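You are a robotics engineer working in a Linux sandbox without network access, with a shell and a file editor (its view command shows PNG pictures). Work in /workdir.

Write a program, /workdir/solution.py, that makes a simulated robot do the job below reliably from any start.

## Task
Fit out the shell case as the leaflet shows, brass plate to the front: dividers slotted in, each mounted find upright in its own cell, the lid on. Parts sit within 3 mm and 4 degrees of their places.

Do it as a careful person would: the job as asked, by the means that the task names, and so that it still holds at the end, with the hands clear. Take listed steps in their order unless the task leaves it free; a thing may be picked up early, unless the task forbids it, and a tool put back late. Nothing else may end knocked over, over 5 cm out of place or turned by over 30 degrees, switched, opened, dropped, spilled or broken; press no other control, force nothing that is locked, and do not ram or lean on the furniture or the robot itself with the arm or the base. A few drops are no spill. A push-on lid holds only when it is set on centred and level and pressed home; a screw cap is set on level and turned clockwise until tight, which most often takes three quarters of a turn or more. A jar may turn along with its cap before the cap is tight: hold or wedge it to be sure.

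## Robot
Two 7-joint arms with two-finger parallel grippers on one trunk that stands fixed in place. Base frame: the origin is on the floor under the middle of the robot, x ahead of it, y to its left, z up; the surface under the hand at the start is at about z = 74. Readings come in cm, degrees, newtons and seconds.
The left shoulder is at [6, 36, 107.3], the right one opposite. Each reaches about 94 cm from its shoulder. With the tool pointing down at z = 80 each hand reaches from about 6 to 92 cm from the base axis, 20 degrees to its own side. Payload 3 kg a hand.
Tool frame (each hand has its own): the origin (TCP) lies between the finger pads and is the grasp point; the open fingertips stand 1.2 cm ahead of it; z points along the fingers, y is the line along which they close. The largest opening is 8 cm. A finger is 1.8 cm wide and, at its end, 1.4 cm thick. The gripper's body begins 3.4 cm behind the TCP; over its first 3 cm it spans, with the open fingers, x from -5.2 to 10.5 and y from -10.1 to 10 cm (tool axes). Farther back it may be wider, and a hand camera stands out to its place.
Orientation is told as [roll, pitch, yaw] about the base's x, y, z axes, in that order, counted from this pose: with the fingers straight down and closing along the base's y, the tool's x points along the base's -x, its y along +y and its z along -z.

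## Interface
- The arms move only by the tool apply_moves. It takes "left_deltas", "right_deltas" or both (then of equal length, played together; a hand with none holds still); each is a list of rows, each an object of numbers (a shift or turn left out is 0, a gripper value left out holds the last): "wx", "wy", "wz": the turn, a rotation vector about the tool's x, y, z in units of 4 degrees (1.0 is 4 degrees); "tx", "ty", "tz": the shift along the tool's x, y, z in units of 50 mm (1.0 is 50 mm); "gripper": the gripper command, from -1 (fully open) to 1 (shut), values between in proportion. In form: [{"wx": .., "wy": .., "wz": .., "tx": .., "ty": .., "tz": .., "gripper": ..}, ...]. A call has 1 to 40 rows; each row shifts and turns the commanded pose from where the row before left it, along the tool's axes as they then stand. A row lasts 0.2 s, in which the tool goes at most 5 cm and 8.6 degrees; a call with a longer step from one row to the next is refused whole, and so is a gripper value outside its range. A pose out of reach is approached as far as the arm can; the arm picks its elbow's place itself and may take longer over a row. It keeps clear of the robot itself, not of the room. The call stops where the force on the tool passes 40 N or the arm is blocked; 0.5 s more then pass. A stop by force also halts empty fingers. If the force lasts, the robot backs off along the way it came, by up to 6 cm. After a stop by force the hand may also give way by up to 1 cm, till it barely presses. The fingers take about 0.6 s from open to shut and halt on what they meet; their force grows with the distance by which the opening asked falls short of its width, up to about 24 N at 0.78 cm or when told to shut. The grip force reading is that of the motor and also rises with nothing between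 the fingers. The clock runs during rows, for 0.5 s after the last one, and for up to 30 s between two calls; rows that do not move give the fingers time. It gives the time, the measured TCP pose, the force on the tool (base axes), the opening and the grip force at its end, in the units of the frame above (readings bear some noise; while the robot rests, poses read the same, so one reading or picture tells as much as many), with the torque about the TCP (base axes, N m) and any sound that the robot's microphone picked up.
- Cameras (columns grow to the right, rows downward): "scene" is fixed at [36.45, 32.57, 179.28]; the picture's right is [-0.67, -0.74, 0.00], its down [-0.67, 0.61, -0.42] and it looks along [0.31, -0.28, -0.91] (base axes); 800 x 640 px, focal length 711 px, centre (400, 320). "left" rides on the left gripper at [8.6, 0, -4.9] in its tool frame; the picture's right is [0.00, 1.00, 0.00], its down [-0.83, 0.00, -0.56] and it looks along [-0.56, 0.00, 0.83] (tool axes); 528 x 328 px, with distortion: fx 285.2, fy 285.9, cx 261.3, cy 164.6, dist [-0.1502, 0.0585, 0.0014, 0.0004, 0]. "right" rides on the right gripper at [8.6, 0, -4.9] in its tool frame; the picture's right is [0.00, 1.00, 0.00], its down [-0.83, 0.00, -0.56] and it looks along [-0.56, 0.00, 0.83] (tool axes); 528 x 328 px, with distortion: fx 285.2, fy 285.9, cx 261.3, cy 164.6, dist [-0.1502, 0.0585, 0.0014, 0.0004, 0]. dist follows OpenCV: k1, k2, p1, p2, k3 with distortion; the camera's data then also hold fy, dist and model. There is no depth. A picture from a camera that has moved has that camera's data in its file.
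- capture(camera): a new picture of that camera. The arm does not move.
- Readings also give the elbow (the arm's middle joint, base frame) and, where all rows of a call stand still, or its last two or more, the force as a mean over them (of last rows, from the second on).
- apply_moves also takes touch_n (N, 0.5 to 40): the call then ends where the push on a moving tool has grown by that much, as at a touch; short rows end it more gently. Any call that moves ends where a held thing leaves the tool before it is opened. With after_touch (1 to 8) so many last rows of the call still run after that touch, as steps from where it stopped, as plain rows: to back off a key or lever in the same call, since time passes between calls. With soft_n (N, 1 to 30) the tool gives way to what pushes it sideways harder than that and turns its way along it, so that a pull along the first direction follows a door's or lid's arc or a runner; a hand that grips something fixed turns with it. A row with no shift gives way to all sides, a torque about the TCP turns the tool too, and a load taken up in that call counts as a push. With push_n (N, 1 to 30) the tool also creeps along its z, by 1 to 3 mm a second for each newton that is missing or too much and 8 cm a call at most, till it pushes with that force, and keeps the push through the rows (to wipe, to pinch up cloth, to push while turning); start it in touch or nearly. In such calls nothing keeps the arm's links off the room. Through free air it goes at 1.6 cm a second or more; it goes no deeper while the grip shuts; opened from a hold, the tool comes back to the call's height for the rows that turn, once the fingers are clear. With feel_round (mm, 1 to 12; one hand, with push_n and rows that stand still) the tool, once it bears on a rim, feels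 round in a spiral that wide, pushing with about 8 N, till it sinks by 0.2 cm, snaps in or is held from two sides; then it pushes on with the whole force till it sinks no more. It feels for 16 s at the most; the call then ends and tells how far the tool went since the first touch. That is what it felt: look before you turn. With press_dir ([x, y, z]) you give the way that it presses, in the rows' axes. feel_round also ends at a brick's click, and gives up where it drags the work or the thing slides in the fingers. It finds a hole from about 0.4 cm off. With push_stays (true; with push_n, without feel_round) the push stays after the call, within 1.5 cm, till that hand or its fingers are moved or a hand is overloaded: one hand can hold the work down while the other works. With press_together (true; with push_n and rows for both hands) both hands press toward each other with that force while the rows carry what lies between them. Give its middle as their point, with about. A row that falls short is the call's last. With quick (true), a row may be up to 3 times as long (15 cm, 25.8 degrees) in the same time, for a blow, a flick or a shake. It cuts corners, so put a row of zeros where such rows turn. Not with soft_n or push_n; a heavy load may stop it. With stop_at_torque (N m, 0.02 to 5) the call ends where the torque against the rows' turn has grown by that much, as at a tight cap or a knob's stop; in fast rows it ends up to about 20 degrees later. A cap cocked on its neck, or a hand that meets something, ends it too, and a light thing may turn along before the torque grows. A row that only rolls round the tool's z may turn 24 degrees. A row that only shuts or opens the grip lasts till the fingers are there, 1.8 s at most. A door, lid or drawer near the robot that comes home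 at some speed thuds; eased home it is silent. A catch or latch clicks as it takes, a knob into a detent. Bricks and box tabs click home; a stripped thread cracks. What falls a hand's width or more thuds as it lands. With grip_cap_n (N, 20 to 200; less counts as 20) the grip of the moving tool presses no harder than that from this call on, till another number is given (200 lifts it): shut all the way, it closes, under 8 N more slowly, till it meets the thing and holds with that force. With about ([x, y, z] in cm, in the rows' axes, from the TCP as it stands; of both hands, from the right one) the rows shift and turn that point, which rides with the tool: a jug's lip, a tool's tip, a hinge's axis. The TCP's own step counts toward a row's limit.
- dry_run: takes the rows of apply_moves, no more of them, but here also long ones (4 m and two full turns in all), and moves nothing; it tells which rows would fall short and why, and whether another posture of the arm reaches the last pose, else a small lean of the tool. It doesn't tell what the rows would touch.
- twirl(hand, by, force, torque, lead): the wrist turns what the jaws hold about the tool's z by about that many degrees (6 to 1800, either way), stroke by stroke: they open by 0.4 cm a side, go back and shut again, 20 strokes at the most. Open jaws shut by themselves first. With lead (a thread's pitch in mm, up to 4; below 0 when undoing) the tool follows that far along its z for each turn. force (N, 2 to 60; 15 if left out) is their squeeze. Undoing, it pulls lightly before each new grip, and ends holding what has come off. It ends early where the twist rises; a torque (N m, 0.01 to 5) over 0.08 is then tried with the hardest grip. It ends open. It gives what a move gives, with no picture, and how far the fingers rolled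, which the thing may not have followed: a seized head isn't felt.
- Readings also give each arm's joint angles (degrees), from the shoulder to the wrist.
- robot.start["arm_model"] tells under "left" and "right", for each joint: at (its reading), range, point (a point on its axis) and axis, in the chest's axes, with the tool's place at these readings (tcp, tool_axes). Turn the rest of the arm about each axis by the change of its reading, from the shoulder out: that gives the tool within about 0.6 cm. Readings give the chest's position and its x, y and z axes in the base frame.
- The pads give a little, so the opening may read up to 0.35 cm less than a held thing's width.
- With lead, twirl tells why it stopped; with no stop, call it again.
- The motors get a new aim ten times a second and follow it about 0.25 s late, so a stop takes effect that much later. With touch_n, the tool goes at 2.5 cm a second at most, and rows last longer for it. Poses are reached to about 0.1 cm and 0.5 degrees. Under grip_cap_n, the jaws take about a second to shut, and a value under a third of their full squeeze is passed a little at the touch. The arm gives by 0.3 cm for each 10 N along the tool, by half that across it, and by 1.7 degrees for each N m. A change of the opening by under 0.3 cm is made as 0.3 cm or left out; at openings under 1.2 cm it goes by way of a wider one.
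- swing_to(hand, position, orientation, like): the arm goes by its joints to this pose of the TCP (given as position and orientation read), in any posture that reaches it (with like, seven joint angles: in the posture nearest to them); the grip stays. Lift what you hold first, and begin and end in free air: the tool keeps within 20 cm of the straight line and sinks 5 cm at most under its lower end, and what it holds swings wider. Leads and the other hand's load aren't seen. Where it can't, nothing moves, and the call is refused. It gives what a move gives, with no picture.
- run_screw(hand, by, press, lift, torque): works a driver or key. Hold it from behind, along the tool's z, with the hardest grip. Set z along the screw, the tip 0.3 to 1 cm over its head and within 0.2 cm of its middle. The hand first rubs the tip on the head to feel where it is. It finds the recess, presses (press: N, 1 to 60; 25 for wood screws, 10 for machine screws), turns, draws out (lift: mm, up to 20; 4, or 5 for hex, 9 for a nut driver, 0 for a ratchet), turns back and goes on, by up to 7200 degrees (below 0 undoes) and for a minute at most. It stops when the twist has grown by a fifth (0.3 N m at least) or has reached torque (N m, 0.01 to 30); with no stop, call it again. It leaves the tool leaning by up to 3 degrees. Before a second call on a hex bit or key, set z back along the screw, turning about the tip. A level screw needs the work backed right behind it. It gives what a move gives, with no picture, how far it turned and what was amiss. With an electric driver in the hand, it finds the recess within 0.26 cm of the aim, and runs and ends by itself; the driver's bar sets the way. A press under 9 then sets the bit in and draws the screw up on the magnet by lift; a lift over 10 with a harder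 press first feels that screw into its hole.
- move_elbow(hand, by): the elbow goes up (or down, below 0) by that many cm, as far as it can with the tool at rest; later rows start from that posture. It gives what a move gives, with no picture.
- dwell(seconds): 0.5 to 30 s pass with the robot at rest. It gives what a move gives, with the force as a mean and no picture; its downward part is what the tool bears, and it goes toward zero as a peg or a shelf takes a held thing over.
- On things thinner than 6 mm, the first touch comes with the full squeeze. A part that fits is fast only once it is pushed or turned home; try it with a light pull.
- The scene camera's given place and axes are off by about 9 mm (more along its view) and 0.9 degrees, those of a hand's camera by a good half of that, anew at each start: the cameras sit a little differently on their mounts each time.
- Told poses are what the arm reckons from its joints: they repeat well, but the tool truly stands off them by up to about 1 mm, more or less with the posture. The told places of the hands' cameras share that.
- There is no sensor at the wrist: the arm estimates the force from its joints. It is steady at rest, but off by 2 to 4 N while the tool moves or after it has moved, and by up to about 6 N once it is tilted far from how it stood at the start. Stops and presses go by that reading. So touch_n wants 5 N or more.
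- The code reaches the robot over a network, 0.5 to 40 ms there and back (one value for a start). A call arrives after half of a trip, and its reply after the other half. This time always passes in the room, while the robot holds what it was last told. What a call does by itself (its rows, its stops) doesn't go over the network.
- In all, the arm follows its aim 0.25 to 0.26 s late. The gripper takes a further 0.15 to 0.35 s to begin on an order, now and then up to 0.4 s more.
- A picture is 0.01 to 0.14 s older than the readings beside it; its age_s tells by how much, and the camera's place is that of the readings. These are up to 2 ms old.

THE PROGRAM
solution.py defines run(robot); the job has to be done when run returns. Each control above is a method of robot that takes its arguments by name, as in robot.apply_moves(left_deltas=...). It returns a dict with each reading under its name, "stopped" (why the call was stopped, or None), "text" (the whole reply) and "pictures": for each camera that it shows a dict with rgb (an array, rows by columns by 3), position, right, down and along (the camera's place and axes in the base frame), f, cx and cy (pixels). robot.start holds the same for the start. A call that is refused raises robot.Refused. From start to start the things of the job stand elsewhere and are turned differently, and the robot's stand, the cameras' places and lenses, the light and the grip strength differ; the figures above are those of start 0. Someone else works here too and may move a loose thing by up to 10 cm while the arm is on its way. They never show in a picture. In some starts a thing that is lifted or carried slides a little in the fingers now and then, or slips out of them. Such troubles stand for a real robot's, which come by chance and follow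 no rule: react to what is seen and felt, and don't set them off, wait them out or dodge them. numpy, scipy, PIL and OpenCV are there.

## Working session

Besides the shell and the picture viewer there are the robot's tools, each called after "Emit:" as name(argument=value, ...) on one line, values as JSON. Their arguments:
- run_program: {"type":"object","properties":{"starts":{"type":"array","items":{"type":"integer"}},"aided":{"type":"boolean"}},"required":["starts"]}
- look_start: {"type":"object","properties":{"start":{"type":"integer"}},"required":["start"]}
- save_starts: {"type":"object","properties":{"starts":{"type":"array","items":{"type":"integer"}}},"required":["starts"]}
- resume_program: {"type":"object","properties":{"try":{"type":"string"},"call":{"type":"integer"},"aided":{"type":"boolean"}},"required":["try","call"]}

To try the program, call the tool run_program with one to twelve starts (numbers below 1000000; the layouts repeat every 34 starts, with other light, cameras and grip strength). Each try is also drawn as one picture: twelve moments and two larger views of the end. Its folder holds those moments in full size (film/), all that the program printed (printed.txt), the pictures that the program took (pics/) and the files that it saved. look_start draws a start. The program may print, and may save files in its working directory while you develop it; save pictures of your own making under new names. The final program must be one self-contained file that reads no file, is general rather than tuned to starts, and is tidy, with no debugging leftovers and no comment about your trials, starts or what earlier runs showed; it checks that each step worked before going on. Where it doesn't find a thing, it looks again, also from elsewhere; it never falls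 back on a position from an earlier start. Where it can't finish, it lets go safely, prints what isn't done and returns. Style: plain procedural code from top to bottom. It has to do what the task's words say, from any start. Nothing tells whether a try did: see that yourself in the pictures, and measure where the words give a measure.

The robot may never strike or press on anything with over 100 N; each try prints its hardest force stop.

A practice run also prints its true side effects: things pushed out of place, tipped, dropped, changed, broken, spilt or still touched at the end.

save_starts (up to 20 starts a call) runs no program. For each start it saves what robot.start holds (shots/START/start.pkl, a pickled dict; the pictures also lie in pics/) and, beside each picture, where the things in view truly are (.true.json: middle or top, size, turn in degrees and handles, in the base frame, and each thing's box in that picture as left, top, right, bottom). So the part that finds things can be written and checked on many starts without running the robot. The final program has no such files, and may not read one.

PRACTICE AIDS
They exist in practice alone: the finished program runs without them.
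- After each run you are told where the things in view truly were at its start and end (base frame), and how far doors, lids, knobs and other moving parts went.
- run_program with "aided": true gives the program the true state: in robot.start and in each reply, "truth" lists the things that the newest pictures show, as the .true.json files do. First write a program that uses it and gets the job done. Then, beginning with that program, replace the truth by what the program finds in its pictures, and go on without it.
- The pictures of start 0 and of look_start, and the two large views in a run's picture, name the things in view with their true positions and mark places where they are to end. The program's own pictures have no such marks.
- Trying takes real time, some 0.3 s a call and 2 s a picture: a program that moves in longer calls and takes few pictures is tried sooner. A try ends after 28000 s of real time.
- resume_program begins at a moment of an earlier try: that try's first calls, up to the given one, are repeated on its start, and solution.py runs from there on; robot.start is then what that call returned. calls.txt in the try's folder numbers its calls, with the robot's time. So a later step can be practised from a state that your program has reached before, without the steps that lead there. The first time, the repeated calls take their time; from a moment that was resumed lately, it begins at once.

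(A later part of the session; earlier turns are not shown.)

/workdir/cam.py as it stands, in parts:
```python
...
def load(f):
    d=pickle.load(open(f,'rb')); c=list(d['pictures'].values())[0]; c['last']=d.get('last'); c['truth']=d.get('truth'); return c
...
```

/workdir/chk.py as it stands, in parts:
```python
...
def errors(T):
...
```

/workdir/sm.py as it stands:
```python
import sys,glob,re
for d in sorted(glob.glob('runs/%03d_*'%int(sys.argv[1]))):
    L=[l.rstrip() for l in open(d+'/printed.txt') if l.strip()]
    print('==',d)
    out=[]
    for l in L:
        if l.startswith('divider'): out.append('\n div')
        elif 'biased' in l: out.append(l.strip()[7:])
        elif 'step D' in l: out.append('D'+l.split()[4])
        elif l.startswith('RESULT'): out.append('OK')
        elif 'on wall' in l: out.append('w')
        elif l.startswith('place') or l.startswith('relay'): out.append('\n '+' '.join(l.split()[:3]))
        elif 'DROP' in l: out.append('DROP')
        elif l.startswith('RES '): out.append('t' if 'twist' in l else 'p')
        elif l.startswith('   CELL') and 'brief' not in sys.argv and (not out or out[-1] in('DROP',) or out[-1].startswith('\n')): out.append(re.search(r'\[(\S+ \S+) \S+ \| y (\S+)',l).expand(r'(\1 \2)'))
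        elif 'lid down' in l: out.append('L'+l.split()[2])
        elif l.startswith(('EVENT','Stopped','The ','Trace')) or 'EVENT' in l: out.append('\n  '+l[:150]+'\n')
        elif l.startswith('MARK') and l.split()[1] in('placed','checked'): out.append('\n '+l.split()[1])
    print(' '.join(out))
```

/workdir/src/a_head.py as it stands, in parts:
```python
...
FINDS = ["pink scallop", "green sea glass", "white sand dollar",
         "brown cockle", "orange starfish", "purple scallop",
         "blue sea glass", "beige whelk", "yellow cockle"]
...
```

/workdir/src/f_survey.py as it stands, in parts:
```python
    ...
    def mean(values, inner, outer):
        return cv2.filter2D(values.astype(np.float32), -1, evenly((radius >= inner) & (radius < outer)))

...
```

Emit:
run_program(starts=[147,148,149,150,151,152,153,154,155,156], aided=true)

```text
start 147: the program ran to its end; ended at 1493 s after 896 calls; force stops 0; side effects: none; picture: runs/065_start147/film.png
truly, at the start (base frame, cm): long divider middle [81.5, 28.2, 76.1], turned -87.0 degrees; short divider middle [82.6, -28.5, 76.1], turned -90.0 degrees; long divider middle [86.3, 28.5, 76.1], turned -87.0 degrees; short divider middle [87.4, -28.5, 76.1], turned -90.0 degrees; mounted pink scallop middle [68.3, -36.3, 75.8], turned -90.0 degrees; mounted green sea glass middle [54.9, -20.4, 75.4], turned -163.0 degrees; mounted white sand dollar middle [77.9, -31.0, 75.7], turned -128.0 degrees; mounted brown cockle middle [55.0, -42.6, 75.5], turned -33.0 degrees; mounted orange starfish middle [78.7, -15.7, 75.8], turned -160.0 degrees; mounted purple scallop middle [60.5, -34.4, 75.8], turned 112.0 degrees; mounted blue sea glass middle [77.2, -37.9, 75.6], turned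 -58.0 degrees; mounted beige whelk middle [68.3, -20.7, 76.1], turned -44.0 degrees; mounted yellow cockle middle [68.3, -28.5, 75.9], turned -113.0 degrees; glazed case lid middle [66.5, 25.3, 76.5], turned 168.0 degrees; shell case middle [73.8, -0.5, 76.3], turned -90.0 degrees; mounted shell board middle [72.8, -28.5, 74.8], turned -90.0 degrees
truly, at the end (base frame, cm): long divider middle [73.3, -0.1, 76.5], turned 90.0 degrees; short divider middle [70.3, 3.4, 76.5], turned 0.0 degrees; long divider middle [67.1, -0.1, 76.5], turned -90.0 degrees; short divider middle [70.3, -3.6, 76.5], turned 0.0 degrees; mounted pink scallop middle [76.5, 7.0, 76.2], turned -89.0 degrees; mounted green sea glass middle [76.3, 0.0, 76.0], turned -88.0 degrees; mounted white sand dollar middle [76.4, -7.1, 76.1], turned -89.0 degrees; mounted brown cockle middle [70.3, 7.0, 76.3], turned -90.0 degrees; mounted orange starfish middle [70.2, 0.0, 76.2], turned -162.0 degrees; mounted purple scallop middle [70.3, -6.9, 76.2], turned -90.0 degrees; mounted blue sea glass middle [64.1, 6.9, 76.0], turned -91.0 degrees; mounted beige whelk middle [64.0, 0.0, 76.5], turned -92.0 degrees; mounted yellow cockle middle [64.1, -7.1, 76.3], turned -91.0 degrees; glazed case lid middle [70.3, 0.0, 79.7], turned 90.0 degrees; case lid board middle [70.4, 27.7, 74.8], turned -87.0 degrees; mounted shell board middle [72.9, -28.6, 74.8], turned -90.0 degrees

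start 148: the program ran to its end; ended at 1405 s after 830 calls; force stops 0; side effects: none; picture: runs/065_start148/film.png
truly, at the start (base frame, cm): long divider middle [86.1, 34.6, 76.1], turned -92.0 degrees; short divider middle [87.6, -23.5, 76.1], turned -90.0 degrees; long divider middle [90.9, 34.4, 76.1], turned -92.0 degrees; short divider middle [92.4, -23.5, 76.1], turned -90.0 degrees; mounted pink scallop middle [73.3, -31.3, 75.8], turned -90.0 degrees; mounted green sea glass middle [63.2, -16.4, 75.6], turned 96.0 degrees; mounted white sand dollar middle [82.1, -21.4, 75.7], turned -54.0 degrees; mounted brown cockle middle [63.9, -37.6, 75.6], turned -87.0 degrees; mounted orange starfish middle [82.2, -13.2, 75.8], turned -140.0 degrees; mounted purple scallop middle [61.4, -26.5, 75.8], turned 0.0 degrees; mounted blue sea glass middle [80.8, -31.3, 75.6], turned -67.0 degrees; mounted beige whelk middle [75.4, -12.4, 76.1], turned -79.0 degrees; mounted yellow cockle middle [69.2, -21.6, 75.9], turned -4.0 degrees; glazed case lid middle [71.1, 35.2, 76.5], turned -92.0 degrees; case lid board middle [76.3, 35.0, 74.8], turned -92.0 degrees; shell case middle [78.8, 4.5, 76.3], turned -90.0 degrees
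truly, at the end (base frame, cm): long divider middle [78.1, 5.0, 76.5], turned -91.0 degrees; short divider middle [75.2, 8.5, 76.5], turned -1.0 degrees; long divider middle [71.9, 5.1, 76.5], turned -91.0 degrees; short divider middle [75.0, 1.6, 76.5], turned -1.0 degrees; mounted pink scallop middle [81.3, 12.0, 76.2], turned -90.0 degrees; mounted green sea glass middle [81.2, 5.0, 76.0], turned -92.0 degrees; mounted white sand dollar middle [81.0, -2.1, 76.1], turned -20.0 degrees; mounted brown cockle middle [75.2, 12.2, 76.3], turned -90.0 degrees; mounted orange starfish middle [75.2, 5.0, 76.2], turned -164.0 degrees; mounted purple scallop middle [75.0, -1.8, 76.2], turned -92.0 degrees; mounted blue sea glass middle [69.1, 12.1, 76.0], turned -92.0 degrees; mounted beige whelk middle [69.0, 5.2, 76.5], turned -90.0 degrees; mounted yellow cockle middle [68.7, -1.9, 76.3], turned -94.0 degrees; glazed case lid middle [75.0, 5.0, 79.7], turned -91.0 degrees; case lid board middle [76.2, 35.0, 74.8], turned -93.0 degrees

start 149: the program ran to its end; ended at 1802 s after 1087 calls; force stops 0; side effects: none; picture: runs/065_start149/film.png
truly, at the start (base frame, cm): long divider middle [80.0, 31.0, 76.1], turned -92.0 degrees; short divider middle [82.6, -23.5, 76.1], turned -90.0 degrees; long divider middle [84.8, 30.9, 76.1], turned -92.0 degrees; short divider middle [87.4, -23.5, 76.1], turned -90.0 degrees; mounted pink scallop middle [68.3, -31.3, 75.8], turned -90.0 degrees; mounted green sea glass middle [55.2, -15.1, 75.5], turned 166.0 degrees; mounted white sand dollar middle [77.8, -21.8, 75.7], turned 149.0 degrees; mounted brown cockle middle [54.8, -35.9, 75.6], turned -2.0 degrees; mounted orange starfish middle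 [78.3, -11.7, 75.8], turned -134.0 degrees; mounted purple scallop middle [60.8, -23.5, 75.8], turned -44.0 degrees; mounted blue sea glass middle [75.7, -28.6, 75.6], turned -42.0 degrees; mounted beige whelk middle [64.3, -13.8, 76.1], turned 35.0 degrees; mounted yellow cockle middle [69.1, -20.7, 75.9], turned 21.0 degrees; glazed case lid middle [65.0, 31.5, 76.5], turned -92.0 degrees; shell case middle [73.8, 4.5, 76.3], turned -90.0 degrees; mounted shell board middle [72.8, -23.5, 74.8], turned -90.0 degrees
truly, at the end (base frame, cm): long divider middle [73.4, 4.5, 76.5], turned -91.0 degrees; short divider middle [70.5, 8.1, 76.5], turned -1.0 degrees; long divider middle [67.3, 4.6, 76.5], turned -91.0 degrees; short divider middle [70.3, 1.1, 76.5], turned -1.0 degrees; mounted pink scallop middle [76.6, 11.5, 76.2], turned -90.0 degrees; mounted green sea glass middle [76.6, 4.5, 76.0], turned -92.0 degrees; mounted white sand dollar middle [76.4, -2.6, 76.1], turned 123.0 degrees; mounted brown cockle middle [70.5, 11.5, 76.3], turned -91.0 degrees; mounted orange starfish middle [70.5, 4.6, 76.2], turned -166.0 degrees; mounted purple scallop middle [70.2, -2.3, 76.2], turned -92.0 degrees; mounted blue sea glass middle [64.3, 11.6, 76.0], turned -92.0 degrees; mounted beige whelk middle [64.3, 4.8, 76.5], turned -89.0 degrees; mounted yellow cockle middle [64.0, -2.2, 76.3], turned -92.0 degrees; glazed case lid middle [70.4, 4.6, 79.7], turned -91.0 degrees; case lid board middle [70.2, 31.3, 74.8], turned -92.0 degrees; mounted shell board middle [72.9, -23.6, 74.8], turned -91.0 degrees

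start 150: the program ran to its end; ended at 1307 s after 796 calls; force stops 1, the hardest at 40 N; side effects: none; picture: runs/065_start150/film.png
truly, at the start (base frame, cm): long divider middle [81.4, 29.7, 76.1], turned -86.0 degrees; short divider middle [82.6, -28.5, 76.1], turned -90.0 degrees; long divider middle [86.1, 30.1, 76.1], turned -86.0 degrees; short divider middle [87.4, -28.5, 76.1], turned -90.0 degrees; mounted pink scallop middle [66.7, -36.9, 75.8], turned 48.0 degrees; mounted green sea glass middle [61.9, -22.1, 75.6], turned -173.0 degrees; mounted white sand dollar middle [76.4, -27.0, 75.7], turned -180.0 degrees; mounted brown cockle middle [56.0, -38.4, 75.9], turned 80.0 degrees; mounted orange starfish middle [75.8, -20.7, 75.8], turned -113.0 degrees; mounted purple scallop middle [55.2, -23.9, 75.7], turned 33.0 degrees; mounted blue sea glass middle [75.8, -36.3, 75.6], turned -67.0 degrees; mounted beige whelk middle [68.3, -20.7, 76.1], turned -44.0 degrees; mounted yellow cockle middle [68.3, -28.5, 75.9], turned -113.0 degrees; glazed case lid middle [64.9, 28.1, 76.5], turned -92.0 degrees; shell case middle [73.8, -0.5, 76.3], turned -90.0 degrees; case lid board middle [71.6, 29.0, 74.8], turned -86.0 degrees
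truly, at the end (base frame, cm): long divider middle [73.2, -0.7, 76.5], turned -92.0 degrees; short divider middle [70.2, 2.9, 76.5], turned -2.0 degrees; long divider middle [67.0, -0.4, 76.5], turned -92.0 degrees; short divider middle [70.0, -4.0, 76.5], turned -2.0 degrees; mounted pink scallop middle [76.5, 6.4, 76.2], turned -92.0 degrees; mounted green sea glass middle [76.3, -0.8, 76.0], turned -92.0 degrees; mounted white sand dollar middle [76.1, -7.6, 76.1], turned -162.0 degrees; mounted brown cockle middle [70.3, 6.5, 76.3], turned -92.0 degrees; mounted orange starfish middle [70.2, -0.5, 76.2], turned -90.0 degrees; mounted purple scallop middle [70.0, -7.4, 76.2], turned -93.0 degrees; mounted blue sea glass middle [64.2, 6.5, 76.0], turned -94.0 degrees; mounted beige whelk middle [64.0, -0.3, 76.5], turned -94.0 degrees; mounted yellow cockle middle [63.7, -7.2, 76.3], turned -92.0 degrees; glazed case lid middle [70.1, -0.6, 79.7], turned -92.0 degrees; case lid board middle [70.6, 28.9, 74.8], turned -86.0 degrees; mounted shell board middle [72.8, -28.6, 74.8], turned -91.0 degrees

start 151: the program ran to its end; ended at 1392 s after 853 calls; force stops 0; side effects: none; picture: runs/065_start151/film.png
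truly, at the start (base frame, cm): long divider middle [81.7, 44.7, 76.1], turned -89.0 degrees; short divider middle [82.6, -13.5, 76.1], turned -90.0 degrees; long divider middle [86.5, 44.8, 76.1], turned -89.0 degrees; short divider middle [87.4, -13.5, 76.1], turned -90.0 degrees; mounted pink scallop middle [64.0, -22.7, 75.8], turned -159.0 degrees; mounted green sea glass middle [57.3, -4.5, 75.6], turned 175.0 degrees; mounted white sand dollar middle [76.6, -14.5, 75.7], turned 1.0 degrees; mounted brown cockle middle [56.7, -19.8, 75.9], turned 94.0 degrees; mounted orange starfish middle [75.8, -5.7, 75.8], turned -113.0 degrees; mounted purple scallop middle [60.8, -13.5, 75.8], turned -44.0 degrees; mounted blue sea glass middle [71.2, -22.7, 75.6], turned 106.0 degrees; mounted beige whelk middle [68.3, -5.7, 76.1], turned -44.0 degrees; mounted yellow cockle middle [68.3, -13.5, 75.9], turned -113.0 degrees; glazed case lid middle [66.7, 44.6, 76.5], turned -89.0 degrees; shell case middle [73.8, 14.5, 76.3], turned -90.0 degrees; mounted shell board middle [72.8, -13.5, 74.8], turned -90.0 degrees
truly, at the end (base frame, cm): long divider middle [72.9, 14.5, 76.5], turned -91.0 degrees; short divider middle [69.8, 18.0, 76.5], turned 179.0 degrees; long divider middle [66.7, 14.6, 76.5], turned 89.0 degrees; short divider middle [69.7, 11.1, 76.5], turned -1.0 degrees; mounted pink scallop middle [76.0, 21.6, 76.2], turned -90.0 degrees; mounted green sea glass middle [75.9, 14.5, 76.0], turned -91.0 degrees; mounted white sand dollar middle [75.7, 7.5, 76.1], turned -19.0 degrees; mounted brown cockle middle [69.7, 21.5, 76.3], turned -91.0 degrees; mounted orange starfish middle [69.7, 14.5, 76.2], turned -91.0 degrees; mounted purple scallop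 middle [69.6, 7.7, 76.2], turned -91.0 degrees; mounted blue sea glass middle [63.6, 21.7, 76.0], turned -90.0 degrees; mounted beige whelk middle [63.5, 14.6, 76.5], turned -90.0 degrees; mounted yellow cockle middle [63.5, 7.6, 76.3], turned -91.0 degrees; glazed case lid middle [69.8, 14.5, 79.7], turned -91.0 degrees; case lid board middle [70.0, 44.6, 74.8], turned -89.0 degrees; shell case middle [69.8, 14.6, 76.3], turned -91.0 degrees

start 152: the program ran to its end; ended at 1384 s after 814 calls; force stops 0; side effects: none; picture: runs/065_start152/film.png
truly, at the start (base frame, cm): long divider middle [82.4, 34.2, 76.1], turned -91.0 degrees; short divider middle [82.6, -23.5, 76.1], turned -90.0 degrees; long divider middle [87.2, 34.1, 76.1], turned -91.0 degrees; short divider middle [87.4, -23.5, 76.1], turned -90.0 degrees; mounted pink scallop middle [65.2, -30.8, 75.8], turned 179.0 degrees; mounted green sea glass middle [61.4, -11.5, 75.6], turned 115.0 degrees; mounted white sand dollar middle [78.0, -24.1, 75.7], turned -169.0 degrees; mounted brown cockle middle [55.0, -35.6, 75.7], turned 114.0 degrees; mounted orange starfish middle [76.8, -10.7, 75.8], turned -94.0 degrees; mounted purple scallop middle [54.8, -25.1, 75.6], turned 110.0 degrees; mounted blue sea glass middle [75.8, -31.3, 75.6], turned -67.0 degrees; mounted beige whelk middle [68.3, -15.7, 76.1], turned -44.0 degrees; mounted yellow cockle middle [76.0, -17.4, 75.9], turned 108.0 degrees; glazed case lid middle [67.1, 32.2, 76.5], turned -16.0 degrees; mounted shell board middle [72.8, -23.5, 74.8], turned -90.0 degrees; shell case middle [73.8, 4.5, 76.3], turned -90.0 degrees
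truly, at the end (base frame, cm): long divider middle [72.5, 4.7, 76.5], turned 90.0 degrees; short divider middle [69.4, 8.2, 76.5], turned -179.0 degrees; long divider middle [66.3, 4.7, 76.5], turned 90.0 degrees; short divider middle [69.5, 1.2, 76.5], turned -180.0 degrees; mounted pink scallop middle [75.5, 11.9, 76.2], turned -89.0 degrees; mounted green sea glass middle [75.7, 5.0, 76.0], turned -91.0 degrees; mounted white sand dollar middle [75.6, -2.2, 76.1], turned -161.0 degrees; mounted brown cockle middle [69.4, 11.6, 76.3], turned -90.0 degrees; mounted orange starfish middle [69.5, 4.8, 76.2], turned -90.0 degrees; mounted purple scallop middle [69.3, -2.2, 76.2], turned -89.0 degrees; mounted blue sea glass middle [63.2, 11.6, 76.0], turned -90.0 degrees; mounted beige whelk middle [63.2, 4.7, 76.5], turned -92.0 degrees; mounted yellow cockle middle [63.2, -2.2, 76.3], turned -90.0 degrees; glazed case lid middle [69.5, 4.7, 79.7], turned -89.0 degrees; case lid board middle [72.4, 34.2, 74.8], turned -92.0 degrees; mounted shell board middle [72.8, -23.5, 74.8], turned -90.0 degrees

start 153: the program ran to its end; ended at 1403 s after 837 calls; force stops 0; side effects: none; picture: runs/065_start153/film.png
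truly, at the start (base frame, cm): long divider middle [81.2, 32.3, 76.1], turned -88.0 degrees; short divider middle [81.9, -22.9, 76.1], turned -87.0 degrees; long divider middle [86.0, 32.5, 76.1], turned -88.0 degrees; short divider middle [86.7, -22.7, 76.1], turned -87.0 degrees; mounted pink scallop middle [67.9, -31.3, 75.8], turned -87.0 degrees; mounted green sea glass middle [55.5, -15.1, 75.6], turned 78.0 degrees; mounted white sand dollar middle [75.1, -23.2, 75.7], turned -87.0 degrees; mounted brown cockle middle [56.6, -21.9, 75.9], turned -100.0 degrees; mounted orange starfish middle [74.7, -15.4, 75.8], turned -110.0 degrees; mounted purple scallop middle [81.7, -37.1, 75.5], turned 128.0 degrees; mounted blue sea glass middle [77.7, -28.9, 75.6], turned 170.0 degrees; mounted beige whelk middle [67.2, -15.7, 76.1], turned -41.0 degrees; mounted yellow cockle middle [66.6, -25.7, 75.9], turned 96.0 degrees; glazed case lid middle [66.2, 31.7, 76.5], turned -88.0 degrees; mounted shell board middle [72.1, -23.3, 74.8], turned -87.0 degrees; case lid board middle [71.4, 31.9, 74.8], turned -88.0 degrees
truly, at the end (base frame, cm): long divider middle [73.6, 5.2, 76.5], turned -90.0 degrees; short divider middle [70.5, 8.7, 76.5], turned 0.0 degrees; long divider middle [67.4, 5.2, 76.5], turned -90.0 degrees; short divider middle [70.5, 1.7, 76.5], turned 0.0 degrees; mounted pink scallop middle [76.6, 12.3, 76.2], turned -88.0 degrees; mounted green sea glass middle [76.8, 5.2, 76.0], turned -91.0 degrees; mounted white sand dollar middle [76.6, -1.8, 76.1], turned -89.0 degrees; mounted brown cockle middle [70.5, 12.3, 76.3], turned -90.0 degrees; mounted orange starfish middle [70.5, 5.2, 76.2], turned -93.0 degrees; mounted purple scallop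 middle [70.5, -1.7, 76.2], turned -91.0 degrees; mounted blue sea glass middle [64.4, 12.1, 76.0], turned -90.0 degrees; mounted beige whelk middle [64.3, 5.2, 76.5], turned -89.0 degrees; mounted yellow cockle middle [64.2, -1.7, 76.3], turned -90.0 degrees; glazed case lid middle [70.5, 5.2, 79.7], turned -90.0 degrees; case lid board middle [70.0, 31.9, 74.8], turned -88.0 degrees; mounted shell board middle [71.9, -23.4, 74.8], turned -88.0 degrees

start 154: the program ran to its end; ended at 1317 s after 815 calls; force stops 0; side effects: none; picture: runs/065_start154/film.png
truly, at the start (base frame, cm): long divider middle [81.4, 37.6, 76.1], turned -92.0 degrees; short divider middle [82.6, -18.5, 76.1], turned -90.0 degrees; long divider middle [86.2, 37.4, 76.1], turned -92.0 degrees; short divider middle [87.4, -18.5, 76.1], turned -90.0 degrees; mounted pink scallop middle [68.3, -26.3, 75.8], turned -90.0 degrees; mounted green sea glass middle [63.1, -6.7, 75.6], turned 19.0 degrees; mounted white sand dollar middle [75.8, -18.5, 75.7], turned -90.0 degrees; mounted brown cockle middle [69.0, -32.7, 75.5], turned 12.0 degrees; mounted orange starfish middle [75.8, -10.7, 75.8], turned -113.0 degrees; mounted purple scallop middle [57.0, -25.1, 75.8], turned 173.0 degrees; mounted blue sea glass middle [78.3, -26.7, 75.6], turned -56.0 degrees; mounted beige whelk middle [69.8, -10.6, 76.1], turned 78.0 degrees; mounted yellow cockle middle [68.2, -16.4, 75.9], turned -171.0 degrees; glazed case lid middle [65.8, 34.8, 76.5], turned -4.0 degrees; shell case middle [73.8, 9.5, 76.3], turned -90.0 degrees; case lid board middle [71.6, 37.9, 74.8], turned -92.0 degrees
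truly, at the end (base frame, cm): long divider middle [73.1, 10.0, 76.5], turned -90.0 degrees; short divider middle [70.1, 13.6, 76.5], turned 180.0 degrees; long divider middle [66.9, 10.1, 76.5], turned -90.0 degrees; short divider middle [70.0, 6.6, 76.5], turned -1.0 degrees; mounted pink scallop middle [76.2, 17.2, 76.2], turned -90.0 degrees; mounted green sea glass middle [76.1, 10.0, 76.0], turned -91.0 degrees; mounted white sand dollar middle [76.2, 3.0, 76.1], turned -91.0 degrees; mounted brown cockle middle [70.1, 17.0, 76.3], turned -90.0 degrees; mounted orange starfish middle [70.0, 10.0, 76.2], turned -92.0 degrees; mounted purple scallop middle [69.9, 3.2, 76.2], turned -90.0 degrees; mounted blue sea glass middle [63.9, 17.1, 76.0], turned -91.0 degrees; mounted beige whelk middle [64.0, 10.1, 76.5], turned -91.0 degrees; mounted yellow cockle middle [63.8, 3.3, 76.3], turned -91.0 degrees; glazed case lid middle [70.0, 10.0, 79.7], turned -90.0 degrees; case lid board middle [70.3, 37.9, 74.8], turned -92.0 degrees

start 155: the program ran to its end; ended at 1571 s after 958 calls; force stops 0; side effects: none; picture: runs/065_start155/film.png
truly, at the start (base frame, cm): long divider middle [80.5, 33.8, 76.1], turned -87.0 degrees; short divider middle [82.6, -23.5, 76.1], turned -90.0 degrees; long divider middle [85.2, 34.1, 76.1], turned -87.0 degrees; short divider middle [87.4, -23.5, 76.1], turned -90.0 degrees; mounted pink scallop middle [68.3, -31.3, 75.8], turned -90.0 degrees; mounted green sea glass middle [62.2, -10.6, 75.6], turned -76.0 degrees; mounted white sand dollar middle [74.2, -23.2, 75.7], turned -178.0 degrees; mounted brown cockle middle [54.8, -33.9, 75.6], turned -176.0 degrees; mounted orange starfish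 middle [78.0, -13.3, 75.8], turned -31.0 degrees; mounted purple scallop middle [62.1, -30.9, 75.8], turned -104.0 degrees; mounted blue sea glass middle [74.3, -28.9, 75.6], turned -6.0 degrees; mounted beige whelk middle [69.7, -13.6, 76.1], turned -169.0 degrees; mounted yellow cockle middle [68.3, -23.5, 75.9], turned -113.0 degrees; glazed case lid middle [65.5, 32.9, 76.5], turned -87.0 degrees; case lid board middle [70.7, 33.2, 74.8], turned -87.0 degrees; shell case middle [73.8, 4.5, 76.3], turned -90.0 degrees
truly, at the end (base frame, cm): long divider middle [73.4, 5.0, 76.5], turned -90.0 degrees; short divider middle [70.4, 8.5, 76.5], turned 0.0 degrees; long divider middle [67.2, 5.1, 76.5], turned -91.0 degrees; short divider middle [70.3, 1.5, 76.5], turned -1.0 degrees; mounted pink scallop middle [76.6, 12.0, 76.2], turned -90.0 degrees; mounted green sea glass middle [76.4, 5.1, 76.0], turned -91.0 degrees; mounted white sand dollar middle [76.5, -2.0, 76.1], turned -92.0 degrees; mounted brown cockle middle [70.3, 12.0, 76.3], turned -90.0 degrees; mounted orange starfish middle [70.4, 5.0, 76.2], turned -20.0 degrees; mounted purple scallop middle [70.2, -1.8, 76.2], turned -91.0 degrees; mounted blue sea glass middle [64.3, 12.1, 76.0], turned -89.0 degrees; mounted beige whelk middle [64.3, 5.2, 76.5], turned -91.0 degrees; mounted yellow cockle middle [64.1, -2.0, 76.3], turned -92.0 degrees; glazed case lid middle [70.3, 5.1, 79.7], turned -91.0 degrees; case lid board middle [70.7, 33.2, 74.8], turned -87.0 degrees; mounted shell board middle [72.6, -23.6, 74.8], turned -90.0 degrees

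start 156: the program ran to its end; ended at 1415 s after 870 calls; force stops 0; side effects: none; picture: runs/065_start156/film.png
truly, at the start (base frame, cm): long divider middle [80.9, 32.5, 76.1], turned -92.0 degrees; short divider middle [82.6, -23.5, 76.1], turned -90.0 degrees; long divider middle [85.7, 32.3, 76.1], turned -92.0 degrees; short divider middle [87.4, -23.5, 76.1], turned -90.0 degrees; mounted pink scallop middle [68.3, -31.3, 75.8], turned -90.0 degrees; mounted green sea glass middle [55.1, -13.4, 75.4], turned -73.0 degrees; mounted white sand dollar middle [75.8, -23.5, 75.7], turned -90.0 degrees; mounted brown cockle middle [61.8, -27.2, 75.9], turned -50.0 degrees; mounted orange starfish middle [76.8, -11.4, 75.8], turned -12.0 degrees; mounted purple scallop middle [61.0, -20.5, 75.8], turned -28.0 degrees; mounted blue sea glass middle [75.3, -29.8, 75.6], turned 58.0 degrees; mounted beige whelk middle [68.3, -15.7, 76.1], turned -44.0 degrees; mounted yellow cockle middle [68.3, -23.5, 75.9], turned -113.0 degrees; glazed case lid middle [66.2, 28.8, 76.5], turned -3.0 degrees; shell case middle [73.8, 4.5, 76.3], turned -90.0 degrees; case lid board middle [71.1, 32.8, 74.8], turned -92.0 degrees
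truly, at the end (base frame, cm): long divider middle [72.9, 5.1, 76.5], turned -89.0 degrees; short divider middle [69.8, 8.6, 76.5], turned -179.0 degrees; long divider middle [66.7, 5.0, 76.5], turned -89.0 degrees; short divider middle [69.9, 1.6, 76.5], turned -180.0 degrees; mounted pink scallop middle [75.9, 12.2, 76.2], turned -89.0 degrees; mounted green sea glass middle [75.9, 5.1, 76.0], turned -88.0 degrees; mounted white sand dollar middle [76.2, -1.8, 76.1], turned -90.0 degrees; mounted brown cockle middle [69.7, 12.1, 76.3], turned -89.0 degrees; mounted orange starfish middle [69.8, 5.2, 76.2], turned 53.0 degrees; mounted purple scallop middle [69.9, -1.9, 76.2], turned -89.0 degrees; mounted blue sea glass middle [63.6, 11.9, 76.0], turned -89.0 degrees; mounted beige whelk middle [63.6, 5.1, 76.5], turned -87.0 degrees; mounted yellow cockle middle [63.6, -1.9, 76.3], turned -90.0 degrees; glazed case lid middle [69.9, 5.0, 79.7], turned 91.0 degrees; case lid board middle [69.8, 32.9, 74.8], turned -92.0 degrees; mounted shell board middle [72.8, -23.6, 74.8], turned -91.0 degrees
```

```bash
cd /workdir && python3 chk.py 065; python3 sm.py 065 brief | cut -c1-170 | grep -v "^ place .* [a-z]*$" | head -150
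```

```text
== /workdir/runs/065_start147 0.0 0.0
  pink scallop       -0.00  0.01   1.5 |  0.06  0.10   1.0 |  0.05  0.10   1.0 |
  green sea glass    -0.13  0.01   2.1 | -0.14  0.10   2.0 | -0.15  0.10   2.0 |
  white sand dollar  -0.04 -0.09  -0.5 | -0.04  0.00   1.0 | -0.05  0.00   1.0 |
  brown cockle        0.00  0.05   0.7 |  0.06  0.10   0.0 |  0.05  0.10   0.0 |
  orange starfish    -0.07  0.10   0.8 | -0.04  0.10   0.0 | -0.05  0.10   0.0 |
  purple scallop      0.01  0.12  -0.5 |  0.06  0.20   0.0 |  0.05  0.20   0.0 |
  blue sea glass      0.03 -0.08  -0.5 |  0.06  0.00  -1.0 |  0.05  0.00  -1.0 |
  beige whelk        -0.04  0.05  -0.5 | -0.04  0.10  -2.0 | -0.05  0.10  -2.0 |
  yellow cockle       0.09 -0.05  -0.5 |  0.06  0.00  -1.0 |  0.05  0.00  -1.0 |
== /workdir/runs/065_start148 -1.0 -1.0
  pink scallop       -0.05  0.06   1.5 | -0.06  0.05   1.0 | -0.06  0.05   1.0 |
  green sea glass    -0.08  0.03  -0.4 | -0.04  0.05  -1.0 | -0.04  0.05  -1.0 |
  white sand dollar  -0.07 -0.05  -0.0 | -0.12 -0.05  -1.0 | -0.12 -0.05  -1.0 |
  brown cockle        0.00  0.11   0.2 |  0.04  0.14   1.0 |  0.04  0.14   1.0 |
  orange starfish     0.13 -0.08   0.5 |  0.16 -0.06  -1.0 |  0.16 -0.06  -1.0 |
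  purple scallop      0.07  0.13  -0.4 |  0.08  0.14  -1.0 |  0.08  0.14  -1.0 |
  blue sea glass      0.06 -0.10   0.1 |  0.14 -0.06  -1.0 |  0.14 -0.06  -1.0 |
  beige whelk         0.15 -0.02   2.1 |  0.16  0.03   1.0 |  0.16  0.03   1.0 |
  yellow cockle       0.03 -0.06  -2.5 | -0.02 -0.07  -3.0 | -0.02 -0.07  -3.0 |
== /workdir/runs/065_start149 -1.0 -1.0
  pink scallop       -0.06 -0.01   1.2 | -0.10  0.03   1.0 | -0.10  0.03   1.0 |
  green sea glass     0.03  0.01  -0.1 |  0.02  0.03  -1.0 |  0.03  0.03  -1.0 |
  white sand dollar  -0.00 -0.03  -2.5 | -0.06 -0.07  -2.0 | -0.05 -0.07  -2.0 |
  brown cockle        0.00 -0.08   0.1 | -0.00 -0.08   0.0 |  0.00 -0.07   0.0 |
  orange starfish     0.02 -0.02  -2.0 |  0.12  0.02  -4.0 |  0.12  0.03  -3.0 |
  purple scallop     -0.06  0.09  -0.4 | -0.06  0.12  -1.0 | -0.05  0.12  -1.0 |
  blue sea glass     -0.02 -0.08  -0.1 | -0.00 -0.09  -1.0 |  0.00 -0.08  -1.0 |
  beige whelk         0.10  0.10   1.8 |  0.12  0.11   2.0 |  0.12  0.12   2.0 |
  yellow cockle      -0.07  0.07  -0.5 | -0.06  0.11  -1.0 | -0.06  0.11  -1.0 |
== /workdir/runs/065_start150 -2.0 -2.0
  pink scallop       -0.11  0.07   0.1 | -0.07  0.16   0.0 | -0.05  0.17   0.0 |
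  green sea glass    -0.13  0.06   0.9 | -0.01 -0.04   0.0 |  0.00 -0.03   0.0 |
  white sand dollar  -0.05  0.16   2.0 |  0.02  0.15   2.0 |  0.04  0.16   2.0 |
  brown cockle       -0.13  0.02   0.8 | -0.07  0.04   0.0 | -0.05  0.05   0.0 |
  orange starfish    -0.01  0.08   1.1 |  0.08  0.04   2.0 |  0.10  0.05   2.0 |
  purple scallop      0.05  0.10  -0.5 |  0.12  0.14  -1.0 |  0.14  0.15  -1.0 |
  blue sea glass     -0.02 -0.12  -1.9 |  0.04 -0.17  -2.0 |  0.06 -0.16  -2.0 |
  beige whelk         0.09 -0.05  -1.2 |  0.08  0.03  -2.0 |  0.09  0.04  -2.0 |
  yellow cockle      -0.01  0.12   0.2 |  0.02  0.12   0.0 |  0.04  0.13   0.0 |
== /workdir/runs/065_start151 -1.0 -1.0
  pink scallop       -0.07  0.05   1.3 | -0.10  0.15   1.0 | -0.10  0.16   1.0 |
  green sea glass    -0.11  0.04   0.1 | -0.08  0.05   0.0 | -0.08  0.06   0.0 |
  white sand dollar  -0.15  0.04  -1.5 | -0.16  0.04   0.0 | -0.15  0.05   0.0 |
  brown cockle       -0.12 -0.05  -0.4 | -0.20 -0.06   0.0 | -0.20 -0.05   0.0 |
  orange starfish    -0.06 -0.11   0.3 | -0.08 -0.06   0.0 | -0.07 -0.05   0.0 |
  purple scallop     -0.05  0.10   0.0 | -0.06  0.14   0.0 | -0.06  0.15   0.0 |
  blue sea glass     -0.11  0.09   1.4 | -0.10  0.03   1.0 | -0.10  0.04   1.0 |
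  beige whelk        -0.08 -0.02   1.2 | -0.08 -0.07   1.0 | -0.07 -0.06   1.0 |
  yellow cockle       0.02 -0.07  -0.9 |  0.04 -0.07   0.0 |  0.05 -0.06   0.0 |
== /workdir/runs/065_start152 0.2 0.25
  pink scallop       -0.09  0.04   1.2 | -0.11  0.16   0.8 | -0.09  0.17   0.8 |
  green sea glass     0.01  0.14  -0.5 |  0.06  0.26  -1.2 |  0.08  0.27  -1.2 |
  white sand dollar  -0.11 -0.00   0.5 | -0.06  0.06   0.8 | -0.06  0.07   0.8 |
  brown cockle       -0.02 -0.15  -0.1 | -0.02 -0.12  -0.2 |  0.01 -0.10  -0.2 |
  orange starfish     0.04  0.06   0.2 |  0.06  0.08  -0.2 |  0.08  0.10  -0.2 |
  purple scallop     -0.15 -0.04   0.8 | -0.16  0.08   0.8 | -0.16  0.10   0.8 |
  blue sea glass     -0.04 -0.06  -0.7 | -0.02 -0.10  -0.2 |  0.01 -0.07  -0.2 |
  beige whelk        -0.09 -0.02  -1.0 | -0.04  0.00  -2.2 | -0.02  0.03  -2.2 |
  yellow cockle      -0.11  0.13  -0.6 | -0.06  0.20  -0.2 | -0.06  0.13  -0.2 |
== /workdir/runs/065_start153 0.0 0.0
  pink scallop       -0.12  0.07   1.7 | -0.10  0.10   2.0 | -0.10  0.10   2.0 |
  green sea glass     0.05  0.05  -0.6 |  0.10  0.00  -1.0 |  0.10  0.00  -1.0 |
  white sand dollar  -0.04 -0.01   0.0 | -0.10  0.00   1.0 | -0.10  0.00   1.0 |
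  brown cockle       -0.03  0.03   0.2 |  0.00  0.10   0.0 |  0.00  0.10   0.0 |
  orange starfish    -0.03 -0.13  -1.6 |  0.00  0.00  -3.0 |  0.00  0.00  -3.0 |
  purple scallop     -0.05  0.01   0.2 |  0.00  0.10  -1.0 |  0.00  0.10  -1.0 |
  blue sea glass      0.06 -0.15   0.9 |  0.10 -0.10   0.0 |  0.10 -0.10   0.0 |
  beige whelk        -0.03 -0.09   2.7 | -0.00  0.00   1.0 | -0.00  0.00   1.0 |
  yellow cockle      -0.10  0.05  -0.2 | -0.10  0.10   0.0 | -0.10  0.10   0.0 |
== /workdir/runs/065_start154 -0.2 -0.25
  pink scallop       -0.04  0.10   0.2 | -0.04  0.14   0.2 | -0.06  0.15   0.2 |
  green sea glass    -0.17 -0.02   0.2 | -0.12 -0.06  -0.8 | -0.12 -0.05  -0.8 |
  white sand dollar   0.01 -0.08  -1.5 |  0.00 -0.06  -0.8 |  0.01 -0.05  -0.8 |
  brown cockle        0.05 -0.05  -0.3 |  0.06 -0.08   0.2 |  0.04 -0.07   0.2 |
  orange starfish    -0.06 -0.12  -0.6 | -0.02 -0.08  -1.8 | -0.02 -0.08  -1.8 |
  purple scallop     -0.06  0.06   1.3 | -0.10  0.12   0.2 | -0.10  0.12   0.2 |
  blue sea glass      0.05 -0.05  -0.9 |  0.06 -0.00  -0.8 |  0.04 -0.00  -0.8 |
  beige whelk         0.17 -0.06  -0.7 |  0.18 -0.00  -0.8 |  0.17 -0.00  -0.8 |
  yellow cockle       0.03  0.15  -0.9 |  0.00  0.20  -0.8 |  0.00  0.20  -0.8 |
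== /workdir/runs/065_start155 -0.6 -0.5
  pink scallop       -0.03 -0.03   0.4 | -0.01  0.03   0.6 |  0.01  0.03   0.5 |
  green sea glass    -0.12  0.09  -0.3 | -0.14  0.12  -0.4 | -0.13  0.13  -0.5 |
  white sand dollar  -0.00 -0.04  -2.0 |  0.03  0.02  -1.4 |  0.04  0.03  -1.5 |
  brown cockle       -0.10 -0.03   0.8 | -0.11 -0.04   0.6 | -0.09 -0.03   0.5 |
  orange starfish    -0.01 -0.01  -0.1 |  0.06 -0.04  -1.4 |  0.08 -0.02  -1.5 |
  purple scallop     -0.10  0.10   0.5 | -0.07  0.16  -0.4 | -0.07  0.17  -0.5 |
  blue sea glass      0.09 -0.06   2.2 |  0.09 -0.00   1.6 |  0.11  0.02   1.5 |
  beige whelk         0.10  0.05  -0.5 |  0.16  0.10  -0.4 |  0.17  0.12  -0.5 |
  yellow cockle      -0.04 -0.08  -0.8 |  0.03 -0.10  -1.4 |  0.04 -0.08  -1.5 |
== /workdir/runs/065_start156 0.8 0.75
  pink scallop       -0.11 -0.03   0.8 | -0.04  0.03   0.2 | -0.03  0.04   0.2 |
  green sea glass    -0.14 -0.04   1.9 | -0.14 -0.06   1.2 | -0.13 -0.05   1.2 |
  white sand dollar   0.02  0.03  -1.0 |  0.06  0.03  -0.8 |  0.08  0.04  -0.8 |
  brown cockle       -0.09  0.02   0.5 | -0.04  0.02   0.2 | -0.03  0.03   0.2 |
  orange starfish    -0.13  0.08  -1.4 | -0.04  0.12  -1.8 | -0.02  0.13  -1.8 |
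  purple scallop     -0.04 -0.08   0.6 | -0.04  0.02   0.2 | -0.02  0.02   0.2 |
  blue sea glass      0.03 -0.10   1.1 |  0.06 -0.09   0.2 |  0.06 -0.09   0.2 |
  beige whelk        -0.07  0.01   2.0 | -0.04  0.11   2.2 | -0.02  0.11   2.2 |
  yellow cockle      -0.09  0.09  -0.4 | -0.14  0.11  -0.8 | -0.12  0.11  -0.8 |
== runs/065_start147

 relay green sea 
 relay brown cockle 
 relay orange starfish 
 div w D-0.04 OK 
 div w D0.06 OK 
 div w D-0.02 OK 
 div w D0.01 OK 
 placed t p p t p p 
 checked L0
== runs/065_start148

 relay brown cockle 
 relay purple scallop 
 div w D0.05 OK 
 div w D-0.01 OK 
 div w D-0.03 OK 
 div w D-0.01 OK 
 relay pink scallop 
 placed p p p 
 checked L0
== runs/065_start149

 relay green sea 
 relay brown cockle 
 div w D-0.01 OK 
 div w D0.07 OK 
 div w D-0.00 OK 
 div w D-0.02 OK 
 relay pink scallop 
 placed t t 
 checked 
  EVENT call 1037 t=1713 left [65.06 31.46 80.82 | y 46.08 t -15.73 15.67] gap 0.0 stopped in row 7 (left hand): the held thing left the tool; the comma
 
  EVENT slip 1 view 131 [65.06 31.46 80.82] glazed case lid [65.0, 31.4, 76.5] y-2 t0; blue sea glass [64.3, 11.6, 76.0] y-2 t0
 L0
== runs/065_start150

 relay brown cockle 
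 relay purple scallop 
 div w D0.00 OK 
 div w D0.01 OK 
 div w D-0.01 OK 
 div w D-0.02 OK 
  EVENT call 534 t=884 right [65.25 -0.41 78.54 | y 0.72 t 0.10 0.10] gap 0.3 stopped in row 3 (right hand): the force on the tool passed its limit at 4
 t t p 
 placed 
 checked L0
== runs/065_start151

 div w D-0.02 OK 
 div w D-0.01 OK 
 div w D-0.03 OK 
 div w D-0.01 OK 
  EVENT travel short right 3.0 3.9 [37.1, 62.3, 30.4, 62.2, -50.1, 66.6, -72.5] [53.63 24.81 81.18 | y 150.00 t 79.00 136.83]
 p 
 placed p p p p p 
 checked L0
== runs/065_start152

 relay brown cockle 
 relay orange starfish 
 relay purple scallop 
 div w D0.00 OK 
 div w D-0.01 OK 
 div w D0.01 OK 
 div w D0.04 OK 
 relay pink scallop 
 placed t p 
 checked L0
== runs/065_start153

 relay purple scallop 
 div w D-0.01 OK 
 div w D0.01 OK 
 div w D-0.03 OK 
 div w D-0.02 OK 
 relay pink scallop 
 relay pink scallop 
 placed t p p p 
 checked L0
== runs/065_start154

 relay brown cockle 
 div w D-0.02 OK 
 div w D-0.00 OK 
 div w D-0.01 OK 
 div w D-0.01 OK 
 relay pink scallop 
 placed p 
 checked L0
== runs/065_start155

 relay green sea 
 relay brown cockle 
 div w D-0.00 OK 
 div w D0.01 OK 
 div w D1.91 D1.91 w D-0.01 OK 
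 div w D-0.03 OK 
 relay pink scallop 
  EVENT call 685 t=1099 left [57.83 -23.02 79.67 | y -38.43 t 0.06 0.08] gap 3.15 stopped in row 5 (left hand): the held thing left the tool; the comman
 
  EVENT slip 1 view 102 [ 57.83 -23.02  79.67] pink scallop [57.4, -22.5, 75.8] y1 t0; yellow cockle [59.3, -1.8, 76.3] y-3 t0
 
  EVENT call 714 t=1154 left [63.07 -8.97 81.15 | y -37.33 t -0.16 0.12] gap 3.15 stopped in row 7 (left hand): the held thing left the tool; the comman
 
  EVENT slip 2 view 109 [63.07 -8.97 81.15] pink scallop [57.5, -11.7, 75.8] y8 t0; purple scallop [65.5, -1.8, 76.2] y0 t0
 
 placed t p t p p 
 checked L0
== runs/065_start156

 relay green sea 
 div w D2.33 D2.33 w D0.02 
  EVENT travel short left 1.5 10.0 [163.6, -76.8, -91.3, 67.0, -64.3, 111.6, 37.2] [66.49 6.23 97.40 | y -8.90 t -23.52 -150.17]
 OK 
 div w D-0.02 OK 
 div w D-0.06 OK 
 div w D0.04 OK 
 relay pink scallop 
 placed p p 
 checked L0
```

```bash
cd /workdir && cat chk.py cellstat2.py; grep -n "travel short" -B6 -A6 runs/065_start156/printed.txt | cut -c1-200; grep -n "passed its limit" -B8 -A6 runs/065_start150/printed.txt | cut -c1-200
```

```text
"""errors of the finds by truth: chk.py RUNGLOB.."""
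import pickle,glob,sys,re,numpy as np
from dv import FINDS,wrapped
def errors(T):
    D=[t for t in T if 'divider' in t['name'] and abs(t['foot_top_z'][0]-75.2)<0.1]; C=[t for t in T if t['name']=='shell case']
    cen=np.mean([t['centre'][:2] for t in (D if len(D)==4 else [])+C],0)
    yaws=[wrapped(t['yaw'],90) for t in D+C]; yaw=np.mean(yaws)
    R=np.array([[np.cos(np.radians(yaw)),-np.sin(np.radians(yaw))],[np.sin(np.radians(yaw)),np.cos(np.radians(yaw))]])
    out={}
    for t in T:
        n=t['name'].replace('mounted ','')
        if n in FINDS:
            r,c=divmod(FINDS.index(n),3)
            e=R.T@(np.array(t['centre'][:2])-cen)-((1-r)*6.2,(1-c)*7)
            out[n]=(*e,wrapped(t['yaw']+90-yaw,72 if 'star' in n or 'dollar' in n else 360))
    return out,yaw
if __name__=='__main__':
  for r in sorted(sum([glob.glob('/workdir/runs/%s*'%a) for a in sys.argv[1:]],[])):
    try: A,ya=errors(pickle.load(open(r+'/m_checked.pkl','rb'))['world']['truth']); B,yb=errors(pickle.load(open(r+'/m_end.pkl','rb'))['world']['truth'])
    except Exception as e: print(r,'-',e); continue
    M={}
    for l in open(r+'/printed.txt'):
        m=re.match(r'\s+CELL (.*) (\d+) \[(\S+) (\S+) \S+ \| y (\S+)',l)
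        if m: M[m[1]]=tuple(map(float,m.groups()[2:]))
    print('==',r,ya,yb)
    for n in FINDS: print('  %-18s'%n,*['%5.2f %5.2f %5.1f |'%(X[n]) if n in X else ' '*17+' |' for X in (M,A,B)])
from dv import *
import re,sys,io,contextlib,collections
from multiprocessing import Pool
rows=pickle.load(open('cellrows.pkl','rb'))
G=find_in_cell.__globals__
def one(r):
    d,name,n,sc,sh=r
    v=getv(d,n); v['n']=n
    out=[]
    for L in (0,130,170):
        G['CELL_LIGHT']=L
        b=io.StringIO()
        with contextlib.redirect_stdout(b): find_in_cell(v,name)
        m=re.search(r'\[(\S+) (\S+) (\S+) \| y (\S+).*score (\S+) share (\S+)',b.getvalue()); out.append([float(x) for x in m.groups()])
    pts=plane_points(shifted(cell_pose(name), UP * RIM_HEIGHT), (3.8, 4.2), 0.06)
    return name,np.array(out),np.median(top_view(v,pts)[0].max(-1))
with Pool(8) as p: res=p.map(one,rows)
by=collections.defaultdict(list)
for n,o,l in res: by[n].append((o,l))
for n,x in by.items():
    o=np.array([a for a,_ in x]); l=np.array([b for _,b in x])
    print(n,'light',l.min().round(),np.median(l).round(),'minshare',o[:,:,5].min(0),'med',np.median(o[:,:,5],0),'max change xy/yaw',np.abs(o[:,1:,:2]-o[:,:1,:2]).max((0,2)),np.abs(o[:,1:,3]-o[:,:1,3]).max(0))
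44-   held 34 [0.01 -0.02 0.00 | y -0.25 t 0.00 0.00] (np.float64(1.0), array([0.  , 0.  , 0.11, 0.02, 0.01, 0.  ]))
45-   check_case 35 [0.06 0.04 0.00 | y 0.05 t 0.00 0.00] 0.67
46-   step [-0.04 0.12 3.62 | y -0.24 t 3.10 -0.10] [0.3, 1.2, -1.1]
47-   step [0.06 -0.10 3.43 | y 0.06 t 3.20 -0.08] [1.0, -3.2, 0.2]
48-   step [-0.02 -0.15 2.45 | y -0.14 t 0.10 -0.10] [-0.8, -1.4, 0.6]
49-   step D [-0.02 -0.15 0.02 | y -0.03 t 0.10 0.00] [0.4, 1.2, -0.5]
50:EVENT travel short left 1.5 10.0 [163.6, -76.8, -91.3, 67.0, -64.3, 111.6, 37.2] [66.49 6.23 97.40 | y -8.90 t -23.52 -150.17]
51-   bar [67.67 4.10 77.88 | y 2.00 t 2.77 0.10] [68.28 4.43 76.52 | y 0.09 t 0.69 6.96] share 0.92 grey 2.81 other 0.03
52-   bar [67.67 4.10 77.88 | y 2.74 t 1.46 30.08] [68.28 4.42 76.52 | y 0.10 t 0.69 7.29] share 0.92 grey 2.79 other 0.03
53-   bar [67.67 4.10 77.88 | y 3.60 t -0.42 60.04] [67.65 4.27 76.92 | y 0.08 t 0.42 41.01] share 0.86 grey 1.73 other 0.09
54-   bar [67.67 4.10 77.88 | y 4.77 t -3.14 89.95] [67.42 3.95 78.23 | y 0.96 t -0.61 119.34] share 0.63 grey 2.21 other 0.18
55-   bar [67.67 4.10 77.88 | y 6.80 t -7.53 119.72] [67.42 4.41 78.25 | y 0.77 t -0.46 120.25] share 0.63 grey 2.25 other 0.19
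56-   bar [67.67 4.10 77.88 | y 12.31 t -17.71 148.83] [67.72 3.42 78.66 | y 1.65 t -1.82 143.61] share 0.50 grey 2.53 other 0.22
232-   gripped right t=839 [73.15 -20.64 76.21 | y 14.92 t 0.05 0.22] F [0.6, -0.7, 0.0] gap 3.65 21.5  
233-   check_case 80 [0.01 0.05 0.00 | y -0.07 t 0.00 0.00] 0.86
234-      T mounted orange starfish [65.4, -0.3, 81.1] -3.0 0
235-   in cell True [0.02 -0.06 0.07 | y -0.10 t 0.06 -0.08] [-0.3, 0.2, -0.7] 3.65
236-   check_case 81 [-0.06 -0.03 0.00 | y -0.20 t 0.00 0.00] 0.96
237-   CELL orange starfish 81 [-0.10 -0.18 0.00 | y 3.05 t 0.00 0.00] score 0.70 share 0.68
238-      T mounted orange starfish [65.3, -0.4, 76.2] 0.0 0
239-   press right [-0.10 -0.18 0.00 | y 3.05 t 0.00 0.00] tips 2.21
240:EVENT call 534 t=884 right [65.25 -0.41 78.54 | y 0.72 t 0.10 0.10] gap 0.3 stopped in row 3 (right hand): the force on the tool passed its limit at 40 N (the readings are from after the stop); th
241-   preload [-0.01 -0.02 -0.02] [1.0, 0.1, 0.0]
242-   check_case 82 [0.03 -0.07 0.00 | y 0.04 t 0.00 0.00] 0.79
243-   CELL orange starfish 82 [-0.17 -0.11 -0.01 | y 3.19 t 0.00 0.00] score 0.99 share 0.69
244-      T mounted orange starfish [65.2, -0.4, 76.2] 0.0 0
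245-RES orange starfish twist lag -0.08 0.0 wanted [0.1  0.18] -3.0 left [0.18 0.11] -3.2
246-   press right [-0.17 -0.11 0.00 | y 3.19 t 0.00 0.00] tips 2.15
```

```bash
cd /workdir && cat > bias.py <<'E'
import pickle,glob,sys,re,numpy as np
from chk import errors,FINDS
D={n:[] for n in FINDS}; R=[]; TT=[]
for r in sorted(sum([glob.glob('/workdir/runs/%s*'%a) for a in sys.argv[1:]],[])):
    try: A,ya=errors(pickle.load(open(r+'/m_checked.pkl','rb'))['world']['truth'])
    except Exception as e: continue
    M={}
    for l in open(r+'/printed.txt'):
        m=re.match(r'\s+CELL (.*) (\d+) \[(\S+) (\S+) \S+ \| y (\S+)',l)
        if m: M[m[1]]=tuple(map(float,m.groups()[2:]))
    e=[]
    for n in FINDS:
        if n in A and n in M:
            d=np.subtract(A[n],M[n])
            if np.abs(d[:2]).max()<.5: D[n].append(d); e.append(d); TT.append(A[n])
    R.append(np.mean(e,0)); print(r[-12:],np.round(R[-1],2))
np.set_printoptions(precision=3,suppress=True)
for n in FINDS: print('%-18s'%n,len(D[n]),np.mean(D[n],0),np.std(D[n],0))
print(np.mean(R,0),np.std(R,0)); TT=np.array(TT); h=np.hypot(TT[:,0],TT[:,1]); print(np.sort(h)[-10:],np.sort(np.abs(TT[:,2]))[-10:],len(h))
E
python3 bias.py 058 059 065; grep -h "shell case" runs/06[45]*/printed.txt | head -3
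```

```text
058_start120 [-0.01  0.04 -0.02]
058_start121 [0.01 0.06 0.28]
058_start122 [0.   0.03 0.14]
058_start124 [ 0.03  0.04 -0.27]
058_start126 [ 0.    0.01 -0.31]
058_start127 [ 0.01  0.05 -0.48]
059_start123 [-0.03  0.04 -0.41]
059_start128 [-0.01  0.   -0.24]
059_start129 [-0.    0.01 -0.35]
059_start130 [-0.05  0.04 -0.35]
059_start132 [ 0.02  0.03 -0.4 ]
059_start133 [ 0.01 -0.   -0.51]
059_start134 [-0.02 -0.03  0.03]
065_start147 [ 0.02  0.06 -0.29]
065_start148 [ 0.01  0.02 -0.68]
065_start149 [ 0.    0.01 -0.51]
065_start150 [ 0.06  0.   -0.29]
065_start151 [-0.01  0.01  0.17]
065_start152 [ 0.02  0.06 -0.2 ]
065_start153 [ 0.02  0.05 -0.47]
065_start154 [ 0.    0.03 -0.24]
065_start155 [ 0.03  0.03 -0.32]
065_start156 [ 0.03  0.03 -0.37]
pink scallop       23 [ 0.001  0.043 -0.093] [0.041 0.049 0.405]
green sea glass    23 [ 0.024  0.005 -0.584] [0.036 0.056 0.299]
white sand dollar  22 [-0.003  0.008  0.5  ] [0.052 0.041 0.771]
brown cockle       23 [ 0.005  0.013 -0.044] [0.04  0.037 0.42 ]
orange starfish    23 [ 0.029  0.031 -0.979] [0.04  0.039 0.69 ]
purple scallop     23 [ 0.001  0.05  -0.325] [0.039 0.043 0.523]
blue sea glass     23 [ 0.014  0.009 -0.446] [0.043 0.041 0.394]
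beige whelk        23 [ 0.002  0.06  -0.391] [0.034 0.045 0.789]
yellow cockle      23 [-0.008  0.021  0.015] [0.041 0.035 0.38 ]
[ 0.007  0.027 -0.265] [0.022 0.022 0.234]
[0.209 0.21  0.211 0.212 0.221 0.232 0.241 0.265 0.269 0.274] [2.  2.2 2.2 2.2 2.6 2.6 3.  3.  3.  4. ] 206
```

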